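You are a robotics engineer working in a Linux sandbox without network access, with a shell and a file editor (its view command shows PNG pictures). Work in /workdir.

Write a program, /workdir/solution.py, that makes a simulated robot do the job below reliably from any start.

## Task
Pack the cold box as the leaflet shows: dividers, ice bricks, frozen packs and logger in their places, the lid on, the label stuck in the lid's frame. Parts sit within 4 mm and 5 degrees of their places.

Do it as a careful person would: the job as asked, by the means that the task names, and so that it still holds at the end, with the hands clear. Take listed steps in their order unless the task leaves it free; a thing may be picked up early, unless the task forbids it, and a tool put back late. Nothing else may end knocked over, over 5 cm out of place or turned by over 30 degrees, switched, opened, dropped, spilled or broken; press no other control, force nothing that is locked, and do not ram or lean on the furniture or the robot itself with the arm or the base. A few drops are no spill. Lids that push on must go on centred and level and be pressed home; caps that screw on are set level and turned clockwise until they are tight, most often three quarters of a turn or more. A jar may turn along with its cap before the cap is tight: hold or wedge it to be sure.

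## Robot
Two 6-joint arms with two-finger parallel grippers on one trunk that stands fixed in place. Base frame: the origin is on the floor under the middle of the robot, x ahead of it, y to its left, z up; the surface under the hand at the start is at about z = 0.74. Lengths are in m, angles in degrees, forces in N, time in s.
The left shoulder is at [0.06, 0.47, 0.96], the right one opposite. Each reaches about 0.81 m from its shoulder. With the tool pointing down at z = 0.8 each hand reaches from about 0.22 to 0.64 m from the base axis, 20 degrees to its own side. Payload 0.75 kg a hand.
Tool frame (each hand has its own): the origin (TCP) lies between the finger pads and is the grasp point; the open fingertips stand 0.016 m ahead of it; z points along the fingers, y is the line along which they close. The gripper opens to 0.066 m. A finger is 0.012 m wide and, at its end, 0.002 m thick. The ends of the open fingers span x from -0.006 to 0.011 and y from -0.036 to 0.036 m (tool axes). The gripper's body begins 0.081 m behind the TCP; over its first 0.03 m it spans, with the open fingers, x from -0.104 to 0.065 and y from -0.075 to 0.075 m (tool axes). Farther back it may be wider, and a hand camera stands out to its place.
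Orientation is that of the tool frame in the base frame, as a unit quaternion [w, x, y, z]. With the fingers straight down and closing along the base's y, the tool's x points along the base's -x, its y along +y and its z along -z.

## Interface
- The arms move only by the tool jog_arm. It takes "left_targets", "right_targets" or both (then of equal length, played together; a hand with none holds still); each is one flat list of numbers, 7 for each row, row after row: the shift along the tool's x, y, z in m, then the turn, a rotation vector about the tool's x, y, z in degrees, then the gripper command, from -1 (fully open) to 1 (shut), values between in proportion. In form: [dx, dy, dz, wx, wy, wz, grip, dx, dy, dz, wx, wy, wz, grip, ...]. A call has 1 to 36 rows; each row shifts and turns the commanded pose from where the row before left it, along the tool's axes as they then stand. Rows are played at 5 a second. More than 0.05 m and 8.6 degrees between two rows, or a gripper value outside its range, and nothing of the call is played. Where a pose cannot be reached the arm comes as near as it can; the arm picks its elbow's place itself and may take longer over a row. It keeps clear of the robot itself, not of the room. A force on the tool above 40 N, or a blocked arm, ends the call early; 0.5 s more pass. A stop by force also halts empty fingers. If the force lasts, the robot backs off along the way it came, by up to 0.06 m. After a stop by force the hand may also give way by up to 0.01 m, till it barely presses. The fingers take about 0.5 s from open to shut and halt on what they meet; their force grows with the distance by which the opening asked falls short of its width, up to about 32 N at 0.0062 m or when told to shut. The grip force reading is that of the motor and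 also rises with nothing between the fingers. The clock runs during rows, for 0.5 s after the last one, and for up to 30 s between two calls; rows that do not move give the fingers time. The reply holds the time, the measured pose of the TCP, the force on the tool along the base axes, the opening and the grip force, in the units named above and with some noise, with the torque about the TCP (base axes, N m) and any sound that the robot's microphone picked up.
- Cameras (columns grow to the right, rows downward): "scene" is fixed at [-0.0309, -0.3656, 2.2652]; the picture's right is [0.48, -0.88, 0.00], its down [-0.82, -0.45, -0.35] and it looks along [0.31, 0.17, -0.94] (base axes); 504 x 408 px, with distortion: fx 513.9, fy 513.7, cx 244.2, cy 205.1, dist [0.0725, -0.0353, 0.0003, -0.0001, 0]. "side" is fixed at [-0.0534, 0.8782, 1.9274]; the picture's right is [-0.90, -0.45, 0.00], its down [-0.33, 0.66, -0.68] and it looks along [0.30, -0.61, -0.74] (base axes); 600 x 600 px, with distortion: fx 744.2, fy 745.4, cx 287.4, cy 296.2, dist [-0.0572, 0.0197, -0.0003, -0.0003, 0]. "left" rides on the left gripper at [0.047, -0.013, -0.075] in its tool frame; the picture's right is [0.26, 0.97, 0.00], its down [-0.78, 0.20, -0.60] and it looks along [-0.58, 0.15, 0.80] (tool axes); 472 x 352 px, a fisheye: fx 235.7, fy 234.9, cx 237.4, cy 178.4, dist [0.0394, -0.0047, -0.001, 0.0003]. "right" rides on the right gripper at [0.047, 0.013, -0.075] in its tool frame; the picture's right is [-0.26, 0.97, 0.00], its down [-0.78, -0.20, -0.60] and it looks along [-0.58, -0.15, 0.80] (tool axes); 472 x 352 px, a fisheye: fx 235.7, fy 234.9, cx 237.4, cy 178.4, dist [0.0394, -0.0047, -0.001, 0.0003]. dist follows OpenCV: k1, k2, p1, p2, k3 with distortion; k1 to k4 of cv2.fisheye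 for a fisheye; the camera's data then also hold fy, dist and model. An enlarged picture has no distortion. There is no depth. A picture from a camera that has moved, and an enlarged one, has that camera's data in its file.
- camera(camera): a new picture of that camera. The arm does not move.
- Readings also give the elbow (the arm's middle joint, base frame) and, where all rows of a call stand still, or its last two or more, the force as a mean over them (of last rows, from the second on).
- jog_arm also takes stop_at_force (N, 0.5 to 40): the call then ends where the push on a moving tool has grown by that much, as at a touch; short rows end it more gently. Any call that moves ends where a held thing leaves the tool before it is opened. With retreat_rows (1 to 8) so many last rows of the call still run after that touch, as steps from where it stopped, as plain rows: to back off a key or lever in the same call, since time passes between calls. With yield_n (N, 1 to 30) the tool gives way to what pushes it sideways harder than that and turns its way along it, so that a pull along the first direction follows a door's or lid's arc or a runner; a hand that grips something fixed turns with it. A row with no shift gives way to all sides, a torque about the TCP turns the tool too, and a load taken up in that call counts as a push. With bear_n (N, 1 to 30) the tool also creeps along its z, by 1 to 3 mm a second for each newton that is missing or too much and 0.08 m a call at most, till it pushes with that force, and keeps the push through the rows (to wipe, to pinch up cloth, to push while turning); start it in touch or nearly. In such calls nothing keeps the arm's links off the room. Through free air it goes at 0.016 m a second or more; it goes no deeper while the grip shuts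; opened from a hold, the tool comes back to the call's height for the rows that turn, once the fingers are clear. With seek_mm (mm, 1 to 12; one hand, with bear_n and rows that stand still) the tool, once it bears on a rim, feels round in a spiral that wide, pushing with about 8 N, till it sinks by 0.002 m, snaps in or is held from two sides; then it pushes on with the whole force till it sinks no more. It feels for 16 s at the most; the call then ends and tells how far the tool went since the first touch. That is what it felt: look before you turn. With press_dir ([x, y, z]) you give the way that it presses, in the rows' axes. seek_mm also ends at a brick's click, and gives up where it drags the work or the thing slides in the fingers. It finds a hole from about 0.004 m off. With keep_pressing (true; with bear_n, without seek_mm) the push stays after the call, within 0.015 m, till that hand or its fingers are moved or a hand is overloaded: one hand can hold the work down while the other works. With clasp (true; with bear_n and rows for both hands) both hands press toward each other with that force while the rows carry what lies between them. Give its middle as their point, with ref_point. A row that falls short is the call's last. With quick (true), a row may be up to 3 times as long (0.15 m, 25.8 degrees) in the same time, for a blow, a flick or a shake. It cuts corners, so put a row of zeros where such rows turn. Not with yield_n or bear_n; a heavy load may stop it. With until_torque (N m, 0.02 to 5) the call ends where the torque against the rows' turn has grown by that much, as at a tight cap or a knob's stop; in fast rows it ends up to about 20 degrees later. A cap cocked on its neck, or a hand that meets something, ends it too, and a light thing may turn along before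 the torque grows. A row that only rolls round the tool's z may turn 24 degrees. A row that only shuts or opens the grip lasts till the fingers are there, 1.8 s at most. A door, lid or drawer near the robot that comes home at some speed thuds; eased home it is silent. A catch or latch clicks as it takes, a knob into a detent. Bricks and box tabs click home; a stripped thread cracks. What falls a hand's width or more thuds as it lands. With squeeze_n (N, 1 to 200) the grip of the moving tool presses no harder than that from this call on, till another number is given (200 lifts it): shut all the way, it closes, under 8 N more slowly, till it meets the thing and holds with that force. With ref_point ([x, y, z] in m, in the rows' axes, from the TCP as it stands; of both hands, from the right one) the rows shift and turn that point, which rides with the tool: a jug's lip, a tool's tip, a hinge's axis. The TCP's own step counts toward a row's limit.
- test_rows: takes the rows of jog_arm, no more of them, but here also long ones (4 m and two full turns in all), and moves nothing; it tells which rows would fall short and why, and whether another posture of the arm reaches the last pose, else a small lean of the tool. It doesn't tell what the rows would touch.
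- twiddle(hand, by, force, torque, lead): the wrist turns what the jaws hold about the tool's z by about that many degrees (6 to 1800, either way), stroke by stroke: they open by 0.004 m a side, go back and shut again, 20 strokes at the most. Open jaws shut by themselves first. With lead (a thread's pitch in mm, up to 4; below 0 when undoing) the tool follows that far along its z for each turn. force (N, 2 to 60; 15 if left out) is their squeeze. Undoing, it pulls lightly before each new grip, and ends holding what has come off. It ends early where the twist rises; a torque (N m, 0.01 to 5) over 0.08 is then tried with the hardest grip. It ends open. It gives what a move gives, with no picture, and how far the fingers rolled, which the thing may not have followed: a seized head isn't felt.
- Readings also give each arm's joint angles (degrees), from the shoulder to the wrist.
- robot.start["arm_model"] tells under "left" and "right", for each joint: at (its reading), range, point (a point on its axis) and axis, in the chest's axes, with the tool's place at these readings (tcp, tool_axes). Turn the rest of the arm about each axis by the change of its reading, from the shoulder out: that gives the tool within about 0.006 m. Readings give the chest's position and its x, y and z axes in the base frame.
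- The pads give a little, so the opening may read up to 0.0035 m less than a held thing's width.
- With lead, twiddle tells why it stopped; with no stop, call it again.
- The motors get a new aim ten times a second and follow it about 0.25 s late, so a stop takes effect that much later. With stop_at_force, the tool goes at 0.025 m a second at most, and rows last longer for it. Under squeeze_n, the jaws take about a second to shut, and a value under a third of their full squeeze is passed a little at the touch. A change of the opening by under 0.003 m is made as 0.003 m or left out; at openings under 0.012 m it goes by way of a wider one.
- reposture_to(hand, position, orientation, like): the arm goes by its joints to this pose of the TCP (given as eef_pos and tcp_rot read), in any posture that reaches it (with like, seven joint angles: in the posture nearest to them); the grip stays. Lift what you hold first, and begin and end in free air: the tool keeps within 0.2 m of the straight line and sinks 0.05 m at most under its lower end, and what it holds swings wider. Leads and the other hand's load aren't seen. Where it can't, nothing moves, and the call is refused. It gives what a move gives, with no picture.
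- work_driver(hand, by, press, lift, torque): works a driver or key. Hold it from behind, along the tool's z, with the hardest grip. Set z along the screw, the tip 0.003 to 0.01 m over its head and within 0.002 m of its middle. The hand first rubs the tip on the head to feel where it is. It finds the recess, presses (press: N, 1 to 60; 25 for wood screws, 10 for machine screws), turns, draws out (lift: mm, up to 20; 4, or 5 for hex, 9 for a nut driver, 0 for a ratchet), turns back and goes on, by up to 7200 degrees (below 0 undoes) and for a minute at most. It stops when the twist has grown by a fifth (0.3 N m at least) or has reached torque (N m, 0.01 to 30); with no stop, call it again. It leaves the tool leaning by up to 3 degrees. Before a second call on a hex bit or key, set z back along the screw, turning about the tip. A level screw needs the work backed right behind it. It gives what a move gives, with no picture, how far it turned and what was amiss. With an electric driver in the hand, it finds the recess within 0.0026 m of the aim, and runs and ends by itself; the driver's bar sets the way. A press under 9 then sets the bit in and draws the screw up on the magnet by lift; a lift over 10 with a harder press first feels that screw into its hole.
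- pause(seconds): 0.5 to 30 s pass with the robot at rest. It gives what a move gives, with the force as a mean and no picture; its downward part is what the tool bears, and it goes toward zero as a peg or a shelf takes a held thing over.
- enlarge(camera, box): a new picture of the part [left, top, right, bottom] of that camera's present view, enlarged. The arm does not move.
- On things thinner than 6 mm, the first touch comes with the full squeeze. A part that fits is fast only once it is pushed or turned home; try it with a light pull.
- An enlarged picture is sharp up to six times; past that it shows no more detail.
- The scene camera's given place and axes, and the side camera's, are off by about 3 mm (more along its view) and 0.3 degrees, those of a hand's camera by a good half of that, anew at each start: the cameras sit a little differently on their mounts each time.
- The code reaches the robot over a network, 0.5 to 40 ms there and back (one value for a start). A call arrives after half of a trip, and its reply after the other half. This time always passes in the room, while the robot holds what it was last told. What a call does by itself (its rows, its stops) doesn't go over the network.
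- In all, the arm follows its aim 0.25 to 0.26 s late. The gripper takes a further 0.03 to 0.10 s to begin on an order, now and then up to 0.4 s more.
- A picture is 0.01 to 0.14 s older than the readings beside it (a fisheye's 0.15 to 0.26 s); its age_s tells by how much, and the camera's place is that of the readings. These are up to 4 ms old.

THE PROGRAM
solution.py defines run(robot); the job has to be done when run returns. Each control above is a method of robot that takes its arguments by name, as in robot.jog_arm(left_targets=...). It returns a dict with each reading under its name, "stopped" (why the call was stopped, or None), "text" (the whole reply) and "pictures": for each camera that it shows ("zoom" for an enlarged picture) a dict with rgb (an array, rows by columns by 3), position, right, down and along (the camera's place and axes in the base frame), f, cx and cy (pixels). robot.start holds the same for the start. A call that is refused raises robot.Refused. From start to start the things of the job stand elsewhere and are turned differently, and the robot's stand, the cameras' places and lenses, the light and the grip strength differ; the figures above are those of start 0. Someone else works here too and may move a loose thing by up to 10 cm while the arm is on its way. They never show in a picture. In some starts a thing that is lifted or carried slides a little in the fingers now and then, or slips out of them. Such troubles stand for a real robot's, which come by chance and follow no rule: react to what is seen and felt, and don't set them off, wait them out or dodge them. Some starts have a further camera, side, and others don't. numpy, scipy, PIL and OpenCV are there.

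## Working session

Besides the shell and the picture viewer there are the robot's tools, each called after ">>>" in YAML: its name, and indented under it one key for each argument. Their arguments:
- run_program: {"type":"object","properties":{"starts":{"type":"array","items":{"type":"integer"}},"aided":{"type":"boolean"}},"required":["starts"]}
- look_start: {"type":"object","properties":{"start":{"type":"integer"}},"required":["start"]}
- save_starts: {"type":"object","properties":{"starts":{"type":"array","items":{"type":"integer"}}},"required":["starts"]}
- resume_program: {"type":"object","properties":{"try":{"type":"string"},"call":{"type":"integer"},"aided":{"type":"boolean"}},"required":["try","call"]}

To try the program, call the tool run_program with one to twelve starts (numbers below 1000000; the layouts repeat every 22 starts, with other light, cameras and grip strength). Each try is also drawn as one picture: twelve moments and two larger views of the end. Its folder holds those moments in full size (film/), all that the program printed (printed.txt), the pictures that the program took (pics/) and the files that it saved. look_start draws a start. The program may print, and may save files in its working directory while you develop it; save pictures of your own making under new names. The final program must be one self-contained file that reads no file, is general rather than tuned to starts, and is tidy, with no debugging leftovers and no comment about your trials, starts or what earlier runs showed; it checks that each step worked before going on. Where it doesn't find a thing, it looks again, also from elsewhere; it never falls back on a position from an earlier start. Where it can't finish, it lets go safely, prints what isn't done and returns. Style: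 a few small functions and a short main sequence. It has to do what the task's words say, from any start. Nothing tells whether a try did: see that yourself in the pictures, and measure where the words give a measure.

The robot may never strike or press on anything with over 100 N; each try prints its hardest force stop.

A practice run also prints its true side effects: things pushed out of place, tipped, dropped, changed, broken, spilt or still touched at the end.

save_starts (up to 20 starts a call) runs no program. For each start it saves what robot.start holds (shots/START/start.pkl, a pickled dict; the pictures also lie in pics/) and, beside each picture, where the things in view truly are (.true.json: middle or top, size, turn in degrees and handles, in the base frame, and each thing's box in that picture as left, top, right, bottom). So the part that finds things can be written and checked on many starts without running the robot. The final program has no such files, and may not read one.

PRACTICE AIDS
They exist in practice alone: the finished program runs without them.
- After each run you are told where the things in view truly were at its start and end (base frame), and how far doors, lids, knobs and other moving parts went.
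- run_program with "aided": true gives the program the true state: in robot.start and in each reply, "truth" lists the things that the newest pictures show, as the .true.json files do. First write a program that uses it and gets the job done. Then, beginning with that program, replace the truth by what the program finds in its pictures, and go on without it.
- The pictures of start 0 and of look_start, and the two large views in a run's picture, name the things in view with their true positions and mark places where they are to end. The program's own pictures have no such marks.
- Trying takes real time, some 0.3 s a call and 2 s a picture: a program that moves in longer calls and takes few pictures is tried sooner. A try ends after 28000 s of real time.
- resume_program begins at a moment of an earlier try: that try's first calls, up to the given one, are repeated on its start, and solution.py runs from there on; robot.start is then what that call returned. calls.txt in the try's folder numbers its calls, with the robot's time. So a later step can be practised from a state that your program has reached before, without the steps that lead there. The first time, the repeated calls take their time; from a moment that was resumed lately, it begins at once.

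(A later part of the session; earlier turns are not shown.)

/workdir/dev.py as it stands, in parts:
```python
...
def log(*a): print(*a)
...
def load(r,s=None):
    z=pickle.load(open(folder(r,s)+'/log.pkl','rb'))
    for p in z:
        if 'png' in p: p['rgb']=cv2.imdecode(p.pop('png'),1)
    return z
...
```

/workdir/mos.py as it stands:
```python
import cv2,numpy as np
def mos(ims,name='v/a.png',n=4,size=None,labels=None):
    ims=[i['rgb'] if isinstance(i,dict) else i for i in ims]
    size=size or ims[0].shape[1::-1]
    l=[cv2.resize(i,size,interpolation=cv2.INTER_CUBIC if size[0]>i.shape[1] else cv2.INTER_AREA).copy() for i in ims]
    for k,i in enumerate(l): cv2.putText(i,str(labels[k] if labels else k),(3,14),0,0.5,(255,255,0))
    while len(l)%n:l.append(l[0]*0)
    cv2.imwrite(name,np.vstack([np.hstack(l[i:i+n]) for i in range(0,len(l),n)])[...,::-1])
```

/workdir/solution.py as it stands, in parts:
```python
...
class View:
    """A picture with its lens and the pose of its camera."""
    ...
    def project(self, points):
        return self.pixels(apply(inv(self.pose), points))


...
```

View /workdir/v/a.png

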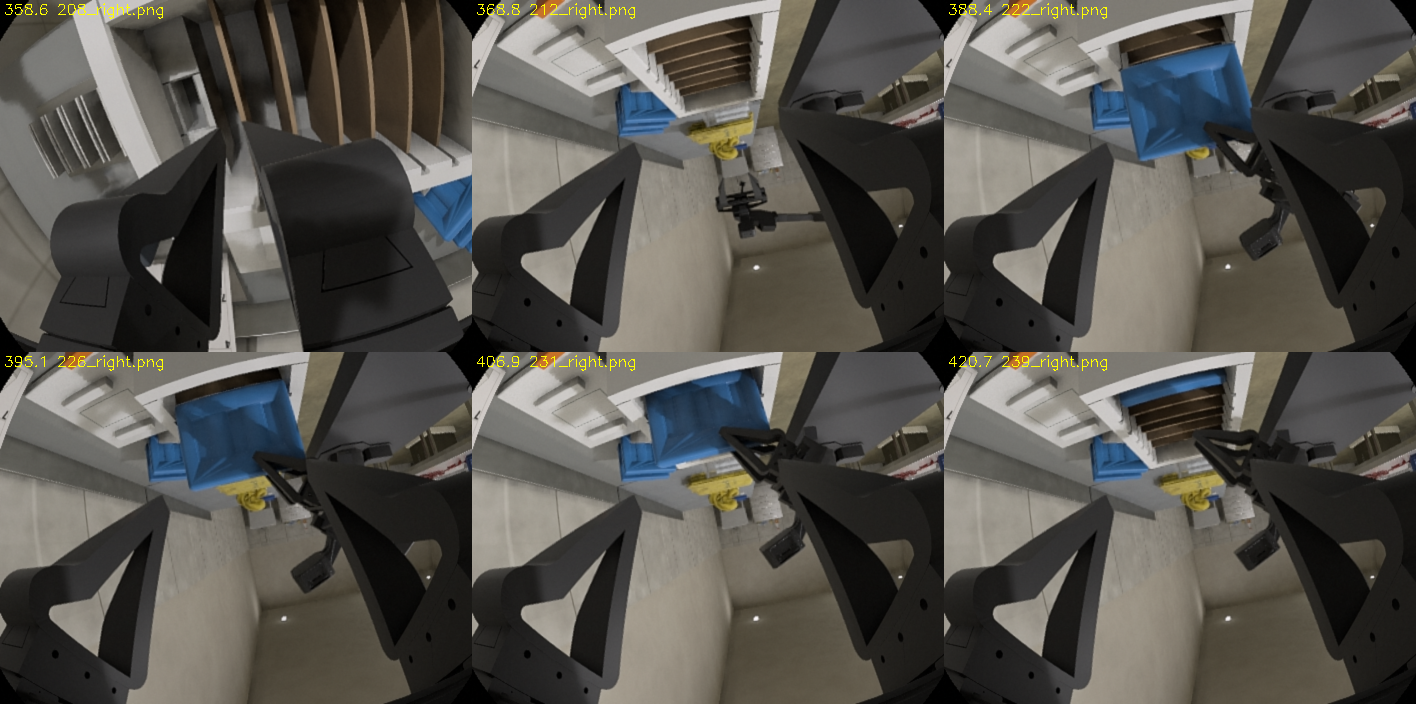

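>>> run_program:
  starts: [1000,2003,3006,4009,5012,6015,7018,8021,9024,10027,11030,12033]

```text
start 1000: the program ran to its end; ended at 966 s after 452 calls; force stops 0; side effects: none; picture: runs/058_start1000/film.png
truly, at the start (base frame, m): card divider middle [0.401, -0.28, 0.799], turned -106.0 degrees; card divider middle [0.39, -0.319, 0.799], turned -106.0 degrees; card divider middle [0.379, -0.357, 0.799], turned -106.0 degrees; card divider middle [0.368, -0.396, 0.799], turned -106.0 degrees; card divider middle [0.357, -0.434, 0.799], turned -106.0 degrees; card divider middle [0.346, -0.473, 0.799], turned -106.0 degrees; ice brick middle [0.674, 0.313, 0.805], turned -119.0 degrees; ice brick middle [0.646, 0.263, 0.805], turned -119.0 degrees; ice brick middle [0.618, 0.212, 0.805], turned -119.0 degrees; frozen portion pack middle [0.343, 0.433, 0.808], turned -86.0 degrees; frozen portion pack middle [0.343, 0.369, 0.808], turned -86.0 degrees; frozen portion pack middle [0.343, 0.305, 0.808], turned -86.0 degrees; frozen portion pack middle [0.343, 0.241, 0.808], turned -86.0 degrees; temperature logger middle [0.619, -0.218, 0.782], turned -88.0 degrees; cold box lid middle [0.651, -0.015, 0.765], turned -90.0 degrees; shipping label middle [0.594, -0.379, 0.815], turned -121.0 degrees
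truly, at the end (base frame, m): card divider middle [0.412, 0.094, 0.818], turned -90.0 degrees; card divider middle [0.411, 0.056, 0.818], turned -90.0 degrees; card divider middle [0.411, 0.018, 0.818], turned -90.0 degrees; card divider middle [0.41, -0.013, 0.818], turned -90.0 degrees; card divider middle [0.412, -0.05, 0.818], turned -90.0 degrees; card divider middle [0.41, -0.088, 0.818], turned -90.0 degrees; ice brick middle [0.414, -0.104, 0.824], turned -90.0 degrees; ice brick middle [0.409, 0.107, 0.824], turned -90.0 degrees; ice brick middle [0.412, 0.004, 0.824], turned -90.0 degrees; frozen portion pack middle [0.412, 0.077, 0.827], turned -86.0 degrees; frozen portion pack middle [0.41, 0.038, 0.827], turned -86.0 degrees; frozen portion pack middle [0.411, -0.032, 0.827], turned -78.0 degrees; frozen portion pack middle [0.411, -0.07, 0.827], turned -78.0 degrees; temperature logger middle [0.411, -0.135, 0.845], turned -90.0 degrees; cold box lid middle [0.413, -0.017, 0.92], turned -90.0 degrees; shipping label middle [0.413, -0.017, 0.925], turned -90.0 degrees
The box is packed.

start 2003: the program ran to its end; ended at 971 s after 451 calls; force stops 0; side effects: none; picture: runs/058_start2003/film.png
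truly, at the start (base frame, m): card divider middle [0.395, -0.287, 0.799], turned -81.0 degrees; card divider middle [0.402, -0.326, 0.799], turned -81.0 degrees; card divider middle [0.408, -0.366, 0.799], turned -81.0 degrees; card divider middle [0.414, -0.405, 0.799], turned -81.0 degrees; card divider middle [0.42, -0.445, 0.799], turned -81.0 degrees; card divider middle [0.427, -0.484, 0.799], turned -81.0 degrees; ice brick middle [0.575, 0.373, 0.805], turned -77.0 degrees; ice brick middle [0.588, 0.316, 0.805], turned -77.0 degrees; ice brick middle [0.601, 0.26, 0.805], turned -77.0 degrees; frozen portion pack middle [0.35, 0.403, 0.808], turned -87.0 degrees; frozen portion pack middle [0.349, 0.339, 0.808], turned -87.0 degrees; frozen portion pack middle [0.348, 0.275, 0.808], turned -87.0 degrees; frozen portion pack middle [0.348, 0.211, 0.808], turned -87.0 degrees; temperature logger middle [0.571, -0.296, 0.782], turned -87.0 degrees; cold box lid middle [0.663, 0.037, 0.765], turned -86.0 degrees; shipping label middle [0.595, -0.41, 0.815], turned -89.0 degrees
truly, at the end (base frame, m): card divider middle [0.413, 0.094, 0.818], turned -90.0 degrees; card divider middle [0.412, 0.055, 0.818], turned -90.0 degrees; card divider middle [0.412, 0.017, 0.818], turned -90.0 degrees; card divider middle [0.413, -0.012, 0.818], turned -90.0 degrees; card divider middle [0.413, -0.088, 0.818], turned -90.0 degrees; card divider middle [0.412, -0.05, 0.818], turned -90.0 degrees; ice brick middle [0.411, -0.104, 0.824], turned -90.0 degrees; ice brick middle [0.415, 0.003, 0.824], turned -90.0 degrees; ice brick middle [0.414, 0.109, 0.824], turned -90.0 degrees; frozen portion pack middle [0.411, 0.076, 0.827], turned -88.0 degrees; frozen portion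 pack middle [0.412, 0.039, 0.827], turned -88.0 degrees; frozen portion pack middle [0.414, -0.03, 0.827], turned -88.0 degrees; frozen portion pack middle [0.411, -0.07, 0.827], turned -88.0 degrees; cold box lid middle [0.413, -0.017, 0.92], turned -90.0 degrees; shipping label middle [0.415, -0.016, 0.925], turned -90.0 degrees; cold box middle [0.412, -0.016, 0.823], turned -90.0 degrees
The box is packed.

start 3006: the program ran to its end; ended at 935 s after 440 calls; force stops 0; side effects: none; picture: runs/058_start3006/film.png
truly, at the start (base frame, m): card divider middle [0.362, -0.24, 0.799], turned -87.0 degrees; card divider middle [0.364, -0.28, 0.799], turned -87.0 degrees; card divider middle [0.366, -0.32, 0.799], turned -87.0 degrees; card divider middle [0.368, -0.36, 0.799], turned -87.0 degrees; card divider middle [0.37, -0.4, 0.799], turned -87.0 degrees; card divider middle [0.373, -0.44, 0.799], turned -87.0 degrees; ice brick middle [0.69, 0.315, 0.805], turned -129.0 degrees; ice brick middle [0.654, 0.269, 0.805], turned -129.0 degrees; ice brick middle [0.618, 0.224, 0.805], turned -129.0 degrees; frozen portion pack middle [0.408, 0.407, 0.808], turned -82.0 degrees; frozen portion pack middle [0.413, 0.343, 0.808], turned -82.0 degrees; frozen portion pack middle [0.418, 0.28, 0.808], turned -82.0 degrees; frozen portion pack middle [0.423, 0.216, 0.808], turned -82.0 degrees; temperature logger middle [0.538, -0.287, 0.782], turned -108.0 degrees; cold box lid middle [0.651, -0.015, 0.765], turned -90.0 degrees; shipping label middle [0.561, -0.426, 0.815], turned -71.0 degrees
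truly, at the end (base frame, m): card divider middle [0.411, 0.094, 0.818], turned -90.0 degrees; card divider middle [0.412, 0.056, 0.818], turned -90.0 degrees; card divider middle [0.411, 0.018, 0.818], turned -90.0 degrees; card divider middle [0.411, -0.013, 0.818], turned -90.0 degrees; card divider middle [0.41, -0.05, 0.818], turned -90.0 degrees; card divider middle [0.412, -0.089, 0.818], turned -90.0 degrees; ice brick middle [0.41, -0.102, 0.824], turned -90.0 degrees; ice brick middle [0.412, 0.002, 0.824], turned -90.0 degrees; ice brick middle [0.409, 0.11, 0.824], turned -90.0 degrees; frozen portion pack middle [0.408, 0.077, 0.827], turned -84.0 degrees; frozen portion pack middle [0.408, 0.039, 0.827], turned -84.0 degrees; frozen portion pack middle [0.409, -0.031, 0.827], turned -73.0 degrees; frozen portion pack middle [0.412, -0.071, 0.827], turned -83.0 degrees; temperature logger middle [0.411, -0.135, 0.845], turned -91.0 degrees; cold box lid middle [0.411, -0.017, 0.92], turned -90.0 degrees; shipping label middle [0.412, -0.017, 0.925], turned -90.0 degrees
The box is packed.

start 4009: the program ran to its end; ended at 973 s after 458 calls; force stops 0; side effects: none; picture: runs/058_start4009/film.png
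truly, at the start (base frame, m): card divider middle [0.346, -0.239, 0.799], turned -74.0 degrees; card divider middle [0.357, -0.277, 0.799], turned -74.0 degrees; card divider middle [0.368, -0.315, 0.799], turned -74.0 degrees; card divider middle [0.379, -0.354, 0.799], turned -74.0 degrees; card divider middle [0.391, -0.392, 0.799], turned -74.0 degrees; card divider middle [0.402, -0.431, 0.799], turned -74.0 degrees; ice brick middle [0.591, 0.364, 0.805], turned -88.0 degrees; ice brick middle [0.593, 0.307, 0.805], turned -88.0 degrees; ice brick middle [0.595, 0.249, 0.805], turned -88.0 degrees; frozen portion pack middle [0.405, 0.428, 0.808], turned -94.0 degrees; frozen portion pack middle [0.396, 0.364, 0.808], turned -94.0 degrees; frozen portion pack middle [0.388, 0.301, 0.808], turned -94.0 degrees; frozen portion pack middle [0.379, 0.238, 0.808], turned -94.0 degrees; temperature logger middle [0.597, -0.172, 0.782], turned -88.0 degrees; cold box lid middle [0.647, 0.022, 0.765], turned -88.0 degrees; shipping label middle [0.565, -0.451, 0.815], turned -101.0 degrees
truly, at the end (base frame, m): card divider middle [0.412, 0.094, 0.818], turned -90.0 degrees; card divider middle [0.41, 0.056, 0.818], turned -90.0 degrees; card divider middle [0.412, -0.013, 0.818], turned -90.0 degrees; card divider middle [0.411, -0.088, 0.818], turned -90.0 degrees; card divider middle [0.411, -0.05, 0.818], turned -90.0 degrees; card divider middle [0.41, 0.018, 0.818], turned -90.0 degrees; ice brick middle [0.414, 0.002, 0.824], turned -90.0 degrees; ice brick middle [0.415, 0.108, 0.824], turned -90.0 degrees; ice brick middle [0.412, -0.103, 0.824], turned -90.0 degrees; frozen portion pack middle [0.409, 0.077, 0.827], turned -88.0 degrees; frozen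 portion pack middle [0.41, 0.04, 0.827], turned -88.0 degrees; frozen portion pack middle [0.413, -0.032, 0.827], turned -87.0 degrees; frozen portion pack middle [0.412, -0.07, 0.827], turned -88.0 degrees; temperature logger middle [0.412, -0.135, 0.845], turned -90.0 degrees; cold box lid middle [0.412, -0.016, 0.92], turned -90.0 degrees; shipping label middle [0.412, -0.016, 0.925], turned -89.0 degrees
The box is packed.

start 5012: the program ran to its end; ended at 1094 s after 506 calls; force stops 0; side effects: none; picture: runs/058_start5012/film.png
truly, at the start (base frame, m): card divider middle [0.355, -0.22, 0.799], turned -94.0 degrees; card divider middle [0.352, -0.26, 0.799], turned -94.0 degrees; card divider middle [0.349, -0.3, 0.799], turned -94.0 degrees; card divider middle [0.346, -0.34, 0.799], turned -94.0 degrees; card divider middle [0.343, -0.38, 0.799], turned -94.0 degrees; card divider middle [0.34, -0.42, 0.799], turned -94.0 degrees; ice brick middle [0.609, 0.341, 0.805], turned -82.0 degrees; ice brick middle [0.617, 0.283, 0.805], turned -82.0 degrees; ice brick middle [0.625, 0.226, 0.805], turned -82.0 degrees; frozen portion pack middle [0.418, 0.439, 0.808], turned -99.0 degrees; frozen portion pack middle [0.404, 0.377, 0.808], turned -99.0 degrees; frozen portion pack middle [0.39, 0.314, 0.808], turned -99.0 degrees; frozen portion pack middle [0.376, 0.252, 0.808], turned -99.0 degrees; temperature logger middle [0.603, -0.202, 0.782], turned -65.0 degrees; cold box lid middle [0.645, 0.019, 0.765], turned -92.0 degrees; shipping label middle [0.549, -0.345, 0.815], turned -100.0 degrees
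truly, at the end (base frame, m): card divider middle [0.412, 0.094, 0.818], turned -90.0 degrees; card divider middle [0.411, 0.057, 0.818], turned -90.0 degrees; card divider middle [0.411, 0.018, 0.818], turned -90.0 degrees; card divider middle [0.411, -0.011, 0.818], turned -90.0 degrees; card divider middle [0.412, -0.088, 0.818], turned -90.0 degrees; card divider middle [0.411, -0.049, 0.818], turned -90.0 degrees; ice brick middle [0.413, 0.11, 0.824], turned -90.0 degrees; ice brick middle [0.413, 0.005, 0.824], turned -90.0 degrees; ice brick middle [0.413, -0.101, 0.824], turned -90.0 degrees; frozen portion pack middle [0.413, 0.074, 0.827], turned -88.0 degrees; frozen portion pack middle [0.409, 0.04, 0.827], turned -88.0 degrees; frozen portion pack middle [0.415, -0.029, 0.827], turned -88.0 degrees; frozen portion pack middle [0.414, -0.066, 0.827], turned -88.0 degrees; temperature logger middle [0.412, -0.134, 0.845], turned -90.0 degrees; cold box lid middle [0.412, -0.016, 0.92], turned -90.0 degrees; shipping label middle [0.413, -0.013, 0.925], turned -90.0 degrees
The box is packed.

start 6015: the program ran to its end; ended at 927 s after 441 calls; force stops 0; side effects: none; picture: runs/058_start6015/film.png
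truly, at the start (base frame, m): card divider middle [0.364, -0.231, 0.799], turned -94.0 degrees; card divider middle [0.361, -0.27, 0.799], turned -94.0 degrees; card divider middle [0.358, -0.31, 0.799], turned -94.0 degrees; card divider middle [0.355, -0.35, 0.799], turned -94.0 degrees; card divider middle [0.353, -0.39, 0.799], turned -94.0 degrees; card divider middle [0.35, -0.43, 0.799], turned -94.0 degrees; ice brick middle [0.608, 0.327, 0.805], turned -105.0 degrees; ice brick middle [0.593, 0.271, 0.805], turned -105.0 degrees; ice brick middle [0.579, 0.214, 0.805], turned -105.0 degrees; frozen portion pack middle [0.354, 0.426, 0.808], turned -80.0 degrees; frozen portion pack middle [0.362, 0.362, 0.808], turned -80.0 degrees; frozen portion pack middle [0.369, 0.299, 0.808], turned -80.0 degrees; frozen portion pack middle [0.376, 0.235, 0.808], turned -80.0 degrees; temperature logger middle [0.544, -0.303, 0.782], turned -92.0 degrees; cold box lid middle [0.651, -0.015, 0.765], turned -90.0 degrees; shipping label middle [0.554, -0.413, 0.815], turned -125.0 degrees
truly, at the end (base frame, m): card divider middle [0.412, 0.094, 0.818], turned -90.0 degrees; card divider middle [0.41, 0.056, 0.818], turned -90.0 degrees; card divider middle [0.411, 0.017, 0.818], turned -90.0 degrees; card divider middle [0.411, -0.014, 0.818], turned -90.0 degrees; card divider middle [0.412, -0.05, 0.818], turned -90.0 degrees; card divider middle [0.41, -0.089, 0.818], turned -90.0 degrees; ice brick middle [0.411, 0.003, 0.824], turned -90.0 degrees; ice brick middle [0.415, 0.107, 0.824], turned -90.0 degrees; ice brick middle [0.412, -0.103, 0.824], turned -90.0 degrees; frozen portion pack middle [0.411, 0.076, 0.827], turned -88.0 degrees; frozen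 portion pack middle [0.41, 0.037, 0.827], turned -84.0 degrees; frozen portion pack middle [0.414, -0.031, 0.827], turned -84.0 degrees; frozen portion pack middle [0.411, -0.07, 0.827], turned -84.0 degrees; cold box lid middle [0.413, -0.017, 0.92], turned -90.0 degrees; shipping label middle [0.412, -0.018, 0.926], turned -91.0 degrees; cold box middle [0.412, -0.016, 0.823], turned -90.0 degrees
The box is packed.

start 7018: the program ran to its end; ended at 1017 s after 468 calls; force stops 0; side effects: none; picture: runs/058_start7018/film.png
truly, at the start (base frame, m): card divider middle [0.36, -0.284, 0.799], turned -84.0 degrees; card divider middle [0.364, -0.324, 0.799], turned -84.0 degrees; card divider middle [0.368, -0.364, 0.799], turned -84.0 degrees; card divider middle [0.372, -0.404, 0.799], turned -84.0 degrees; card divider middle [0.377, -0.443, 0.799], turned -84.0 degrees; card divider middle [0.381, -0.483, 0.799], turned -84.0 degrees; ice brick middle [0.571, 0.321, 0.805], turned -86.0 degrees; ice brick middle [0.575, 0.263, 0.805], turned -86.0 degrees; ice brick middle [0.579, 0.205, 0.805], turned -86.0 degrees; frozen portion pack middle [0.345, 0.434, 0.808], turned -69.0 degrees; frozen portion pack middle [0.364, 0.372, 0.808], turned -69.0 degrees; frozen portion pack middle [0.383, 0.311, 0.808], turned -69.0 degrees; frozen portion pack middle [0.402, 0.25, 0.808], turned -69.0 degrees; temperature logger middle [0.597, -0.278, 0.782], turned -83.0 degrees; cold box lid middle [0.655, -0.019, 0.765], turned -86.0 degrees; shipping label middle [0.566, -0.388, 0.815], turned -84.0 degrees
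truly, at the end (base frame, m): card divider middle [0.411, 0.094, 0.818], turned -90.0 degrees; card divider middle [0.412, 0.056, 0.818], turned -90.0 degrees; card divider middle [0.412, 0.017, 0.818], turned -90.0 degrees; card divider middle [0.411, -0.088, 0.818], turned -90.0 degrees; card divider middle [0.411, -0.05, 0.818], turned -90.0 degrees; card divider middle [0.411, -0.012, 0.818], turned -90.0 degrees; ice brick middle [0.41, -0.104, 0.824], turned -90.0 degrees; ice brick middle [0.415, 0.004, 0.824], turned -90.0 degrees; ice brick middle [0.415, 0.107, 0.824], turned -90.0 degrees; frozen portion pack middle [0.414, 0.076, 0.827], turned -86.0 degrees; frozen portion pack middle [0.41, 0.038, 0.827], turned -87.0 degrees; frozen portion pack middle [0.411, -0.029, 0.827], turned -86.0 degrees; frozen portion pack middle [0.412, -0.067, 0.827], turned -88.0 degrees; temperature logger middle [0.412, -0.133, 0.845], turned -91.0 degrees; cold box lid middle [0.413, -0.016, 0.92], turned -90.0 degrees; shipping label middle [0.413, -0.016, 0.925], turned -90.0 degrees
The box is packed.

start 8021: the program ran to its end; ended at 947 s after 447 calls; force stops 0; side effects: none; picture: runs/058_start8021/film.png
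truly, at the start (base frame, m): card divider middle [0.44, -0.244, 0.799], turned -105.0 degrees; card divider middle [0.43, -0.283, 0.799], turned -105.0 degrees; card divider middle [0.419, -0.322, 0.799], turned -105.0 degrees; card divider middle [0.409, -0.36, 0.799], turned -105.0 degrees; card divider middle [0.399, -0.399, 0.799], turned -105.0 degrees; card divider middle [0.388, -0.438, 0.799], turned -105.0 degrees; ice brick middle [0.602, 0.365, 0.805], turned -104.0 degrees; ice brick middle [0.588, 0.309, 0.805], turned -104.0 degrees; ice brick middle [0.574, 0.253, 0.805], turned -104.0 degrees; frozen portion pack middle [0.377, 0.401, 0.808], turned -87.0 degrees; frozen portion pack middle [0.377, 0.337, 0.808], turned -87.0 degrees; frozen portion pack middle [0.377, 0.273, 0.808], turned -87.0 degrees; frozen portion pack middle [0.376, 0.209, 0.808], turned -87.0 degrees; temperature logger middle [0.571, -0.231, 0.782], turned -78.0 degrees; cold box lid middle [0.656, 0.02, 0.765], turned -91.0 degrees; shipping label middle [0.611, -0.358, 0.815], turned -81.0 degrees
truly, at the end (base frame, m): card divider middle [0.41, -0.089, 0.818], turned -90.0 degrees; card divider middle [0.412, -0.051, 0.818], turned -90.0 degrees; card divider middle [0.412, 0.093, 0.818], turned -90.0 degrees; card divider middle [0.41, 0.056, 0.818], turned -90.0 degrees; card divider middle [0.41, 0.017, 0.818], turned -90.0 degrees; card divider middle [0.41, -0.012, 0.818], turned -90.0 degrees; ice brick middle [0.409, -0.105, 0.824], turned -90.0 degrees; ice brick middle [0.415, 0.11, 0.824], turned -90.0 degrees; ice brick middle [0.411, 0.003, 0.824], turned -90.0 degrees; frozen portion pack middle [0.409, 0.075, 0.827], turned -85.0 degrees; frozen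 portion pack middle [0.41, 0.039, 0.827], turned -87.0 degrees; frozen portion pack middle [0.414, -0.029, 0.827], turned -87.0 degrees; frozen portion pack middle [0.414, -0.069, 0.827], turned -87.0 degrees; temperature logger middle [0.41, -0.135, 0.845], turned -90.0 degrees; cold box lid middle [0.412, -0.017, 0.92], turned -90.0 degrees; shipping label middle [0.412, -0.017, 0.926], turned -89.0 degrees
The box is packed.

start 9024: the program ran to its end; ended at 1040 s after 467 calls; force stops 0; side effects: none; picture: runs/058_start9024/film.png
truly, at the start (base frame, m): card divider middle [0.393, -0.265, 0.799], turned -92.0 degrees; card divider middle [0.391, -0.305, 0.799], turned -92.0 degrees; card divider middle [0.39, -0.345, 0.799], turned -92.0 degrees; card divider middle [0.388, -0.385, 0.799], turned -92.0 degrees; card divider middle [0.386, -0.425, 0.799], turned -92.0 degrees; card divider middle [0.385, -0.465, 0.799], turned -92.0 degrees; ice brick middle [0.659, 0.323, 0.805], turned -91.0 degrees; ice brick middle [0.659, 0.265, 0.805], turned -91.0 degrees; ice brick middle [0.658, 0.207, 0.805], turned -91.0 degrees; frozen portion pack middle [0.438, 0.405, 0.808], turned -74.0 degrees; frozen portion pack middle [0.452, 0.342, 0.808], turned -74.0 degrees; frozen portion pack middle [0.465, 0.279, 0.808], turned -74.0 degrees; frozen portion pack middle [0.479, 0.217, 0.808], turned -74.0 degrees; temperature logger middle [0.636, -0.233, 0.782], turned -98.0 degrees; cold box lid middle [0.64, -0.004, 0.765], turned -90.0 degrees; shipping label middle [0.59, -0.413, 0.815], turned -113.0 degrees
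truly, at the end (base frame, m): card divider middle [0.41, 0.092, 0.818], turned -90.0 degrees; card divider middle [0.412, 0.056, 0.818], turned -90.0 degrees; card divider middle [0.41, 0.018, 0.818], turned -90.0 degrees; card divider middle [0.411, -0.05, 0.818], turned -90.0 degrees; card divider middle [0.411, -0.089, 0.818], turned -90.0 degrees; card divider middle [0.41, -0.012, 0.818], turned -90.0 degrees; ice brick middle [0.413, 0.004, 0.824], turned -90.0 degrees; ice brick middle [0.412, 0.11, 0.824], turned -90.0 degrees; ice brick middle [0.41, -0.102, 0.824], turned -90.0 degrees; frozen portion pack middle [0.412, -0.069, 0.827], turned -87.0 degrees; frozen portion pack middle [0.413, -0.03, 0.827], turned -88.0 degrees; frozen portion pack middle [0.413, 0.075, 0.827], turned -88.0 degrees; frozen portion pack middle [0.411, 0.039, 0.827], turned -88.0 degrees; temperature logger middle [0.411, -0.135, 0.845], turned -90.0 degrees; cold box lid middle [0.412, -0.017, 0.92], turned -90.0 degrees; shipping label middle [0.412, -0.017, 0.925], turned -90.0 degrees
The box is packed.

start 10027: the program ran to its end; ended at 1011 s after 473 calls; force stops 0; side effects: none; picture: runs/058_start10027/film.png
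truly, at the start (base frame, m): card divider middle [0.385, -0.267, 0.799], turned -77.0 degrees; card divider middle [0.394, -0.306, 0.799], turned -77.0 degrees; card divider middle [0.403, -0.345, 0.799], turned -77.0 degrees; card divider middle [0.412, -0.384, 0.799], turned -77.0 degrees; card divider middle [0.42, -0.423, 0.799], turned -77.0 degrees; card divider middle [0.429, -0.462, 0.799], turned -77.0 degrees; ice brick middle [0.593, 0.315, 0.805], turned -97.0 degrees; ice brick middle [0.586, 0.257, 0.805], turned -97.0 degrees; ice brick middle [0.579, 0.2, 0.805], turned -97.0 degrees; frozen portion pack middle [0.386, 0.414, 0.808], turned -94.0 degrees; frozen portion pack middle [0.378, 0.351, 0.808], turned -94.0 degrees; frozen portion pack middle [0.37, 0.287, 0.808], turned -94.0 degrees; frozen portion pack middle [0.362, 0.224, 0.808], turned -94.0 degrees; temperature logger middle [0.592, -0.231, 0.782], turned -71.0 degrees; cold box lid middle [0.651, -0.015, 0.765], turned -90.0 degrees; shipping label middle [0.612, -0.392, 0.815], turned -87.0 degrees
truly, at the end (base frame, m): card divider middle [0.412, 0.094, 0.818], turned -90.0 degrees; card divider middle [0.41, 0.055, 0.818], turned -90.0 degrees; card divider middle [0.41, -0.012, 0.818], turned -90.0 degrees; card divider middle [0.41, -0.088, 0.818], turned -90.0 degrees; card divider middle [0.411, -0.051, 0.818], turned -90.0 degrees; card divider middle [0.41, 0.018, 0.818], turned -90.0 degrees; ice brick middle [0.414, 0.001, 0.824], turned -90.0 degrees; ice brick middle [0.414, -0.102, 0.824], turned -90.0 degrees; ice brick middle [0.413, 0.109, 0.824], turned -90.0 degrees; frozen portion pack middle [0.412, 0.077, 0.827], turned -89.0 degrees; frozen portion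 pack middle [0.41, 0.038, 0.827], turned -88.0 degrees; frozen portion pack middle [0.414, -0.03, 0.827], turned -89.0 degrees; frozen portion pack middle [0.413, -0.069, 0.827], turned -94.0 degrees; temperature logger middle [0.411, -0.135, 0.845], turned -90.0 degrees; cold box lid middle [0.413, -0.017, 0.92], turned -90.0 degrees; shipping label middle [0.413, -0.02, 0.925], turned -90.0 degrees
The box is packed.

start 11030: the program ran to its end; ended at 1067 s after 502 calls; force stops 0; side effects: none; picture: runs/058_start11030/film.png
truly, at the start (base frame, m): card divider middle [0.429, -0.271, 0.799], turned -102.0 degrees; card divider middle [0.42, -0.311, 0.799], turned -102.0 degrees; card divider middle [0.412, -0.35, 0.799], turned -102.0 degrees; card divider middle [0.404, -0.389, 0.799], turned -102.0 degrees; card divider middle [0.396, -0.428, 0.799], turned -102.0 degrees; card divider middle [0.388, -0.467, 0.799], turned -102.0 degrees; ice brick middle [0.642, 0.322, 0.805], turned -118.0 degrees; ice brick middle [0.614, 0.271, 0.805], turned -118.0 degrees; ice brick middle [0.587, 0.22, 0.805], turned -118.0 degrees; frozen portion pack middle [0.376, 0.444, 0.808], turned -77.0 degrees; frozen portion pack middle [0.387, 0.381, 0.808], turned -77.0 degrees; frozen portion pack middle [0.397, 0.317, 0.808], turned -77.0 degrees; frozen portion pack middle [0.408, 0.254, 0.808], turned -77.0 degrees; temperature logger middle [0.56, -0.255, 0.782], turned -74.0 degrees; cold box lid middle [0.646, -0.022, 0.765], turned -92.0 degrees; shipping label middle [0.586, -0.419, 0.815], turned -96.0 degrees
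truly, at the end (base frame, m): card divider middle [0.411, 0.056, 0.818], turned -90.0 degrees; card divider middle [0.412, 0.094, 0.818], turned -90.0 degrees; card divider middle [0.411, 0.017, 0.818], turned -90.0 degrees; card divider middle [0.411, -0.012, 0.818], turned -90.0 degrees; card divider middle [0.411, -0.088, 0.818], turned -90.0 degrees; card divider middle [0.411, -0.05, 0.818], turned -90.0 degrees; ice brick middle [0.412, -0.102, 0.824], turned -90.0 degrees; ice brick middle [0.415, 0.108, 0.824], turned -90.0 degrees; ice brick middle [0.414, 0.004, 0.824], turned -90.0 degrees; frozen portion pack middle [0.41, 0.078, 0.827], turned -88.0 degrees; frozen portion pack middle [0.41, 0.038, 0.827], turned -88.0 degrees; frozen portion pack middle [0.411, -0.029, 0.827], turned -88.0 degrees; frozen portion pack middle [0.413, -0.066, 0.827], turned -88.0 degrees; temperature logger middle [0.411, -0.136, 0.845], turned -90.0 degrees; cold box lid middle [0.413, -0.016, 0.92], turned -90.0 degrees; shipping label middle [0.412, -0.017, 0.925], turned -89.0 degrees
Trouble: the pack slipped out
The box is packed.

start 12033: the program ran to its end; ended at 956 s after 440 calls; force stops 0; side effects: none; picture: runs/058_start12033/film.png
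truly, at the start (base frame, m): card divider middle [0.407, -0.286, 0.799], turned -99.0 degrees; card divider middle [0.401, -0.325, 0.799], turned -99.0 degrees; card divider middle [0.395, -0.365, 0.799], turned -99.0 degrees; card divider middle [0.389, -0.405, 0.799], turned -99.0 degrees; card divider middle [0.383, -0.444, 0.799], turned -99.0 degrees; card divider middle [0.377, -0.484, 0.799], turned -99.0 degrees; ice brick middle [0.585, 0.305, 0.805], turned -98.0 degrees; ice brick middle [0.577, 0.248, 0.805], turned -98.0 degrees; ice brick middle [0.569, 0.191, 0.805], turned -98.0 degrees; frozen portion pack middle [0.395, 0.442, 0.808], turned -87.0 degrees; frozen portion pack middle [0.394, 0.378, 0.808], turned -87.0 degrees; frozen portion pack middle [0.393, 0.314, 0.808], turned -87.0 degrees; frozen portion pack middle [0.392, 0.25, 0.808], turned -87.0 degrees; temperature logger middle [0.555, -0.31, 0.782], turned -100.0 degrees; cold box lid middle [0.651, -0.015, 0.765], turned -90.0 degrees; shipping label middle [0.599, -0.43, 0.815], turned -84.0 degrees
truly, at the end (base frame, m): card divider middle [0.412, 0.094, 0.818], turned -90.0 degrees; card divider middle [0.41, 0.056, 0.818], turned -90.0 degrees; card divider middle [0.41, 0.018, 0.818], turned -90.0 degrees; card divider middle [0.411, -0.05, 0.818], turned -90.0 degrees; card divider middle [0.412, -0.088, 0.818], turned -90.0 degrees; card divider middle [0.411, -0.013, 0.818], turned -90.0 degrees; ice brick middle [0.413, 0.004, 0.824], turned -90.0 degrees; ice brick middle [0.409, 0.11, 0.824], turned -90.0 degrees; ice brick middle [0.412, -0.101, 0.824], turned -90.0 degrees; frozen portion pack middle [0.411, 0.077, 0.827], turned -86.0 degrees; frozen portion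 pack middle [0.411, 0.039, 0.827], turned -86.0 degrees; frozen portion pack middle [0.41, -0.031, 0.827], turned -85.0 degrees; frozen portion pack middle [0.412, -0.069, 0.827], turned -86.0 degrees; temperature logger middle [0.41, -0.136, 0.845], turned -90.0 degrees; cold box lid middle [0.411, -0.017, 0.92], turned -90.0 degrees; shipping label middle [0.412, -0.018, 0.925], turned -89.0 degrees
The box is packed.
```

```bash
cd /workdir && cmp solution.py runs/058_start12033/solution.py && echo "tested file on disk" && python - <<'E'
from dev import *
ims=[];labs=[]
for s in (2003,6015,3006):
    b=f'runs/058_start{s}/pics/'
    pics=sorted(f for f in os.listdir(b) if f.endswith('.png'))
    z=[i for i,f in enumerate(pics) if 'zoom' in f and int(f[:3])>300][0]
    rights=[f for f in pics[:z] if 'right' in f][-7:]
    def orange(f):
        l=np.log(cv2.imread(b+f)[...,::-1].astype(np.float32)+10); return ((l@(1,0,-1))>1.0).sum()
    f=[f for f in rights if orange(f)>800][-1]
    ims.append(cv2.imread(b+f)[...,::-1]); labs.append(f'{s} {f}')
for s in (2003,6015,3006):
    d=f'runs/058_start{s}/'; f=sorted(os.listdir(d+'film'))[10]
    j=json.load(open(d+'pics/000_scene.json')); j['rgb']=cv2.imread(d+'film/'+f)[...,::-1].copy(); v=View(j)
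    X,Y=np.meshgrid(np.arange(0.54,0.28,-0.0007),np.arange(0.16,-0.19,-0.0007),indexing='ij')
    g=v.project(np.stack([X,Y,np.full_like(X,0.888)],-1)).astype(np.float32)
    ims.append(cv2.remap(j['rgb'],g[...,0],g[...,1],cv2.INTER_CUBIC)); labs.append(f'{s} {f}')
mos(ims,'v/a.png',n=3,size=(472,352),labels=labs)
E
```

```text
tested file on disk
```

View /workdir/v/a.png

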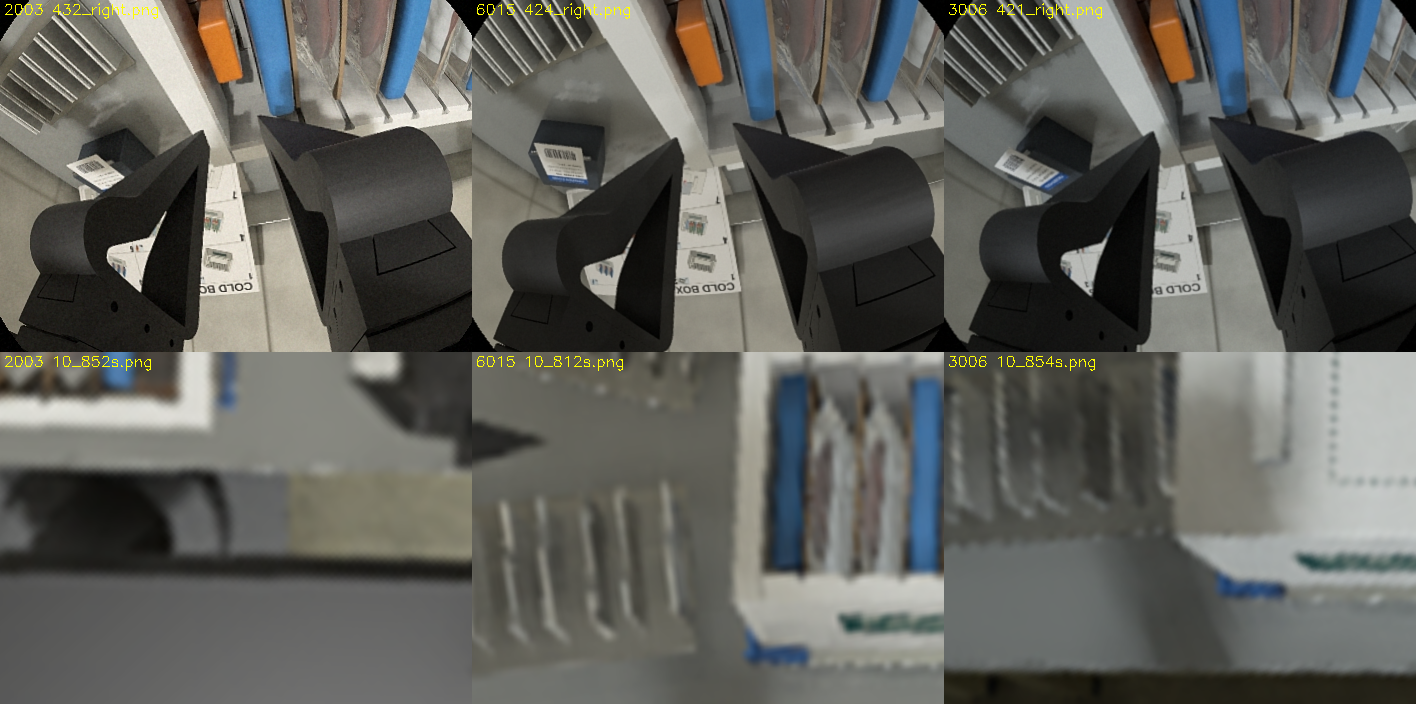

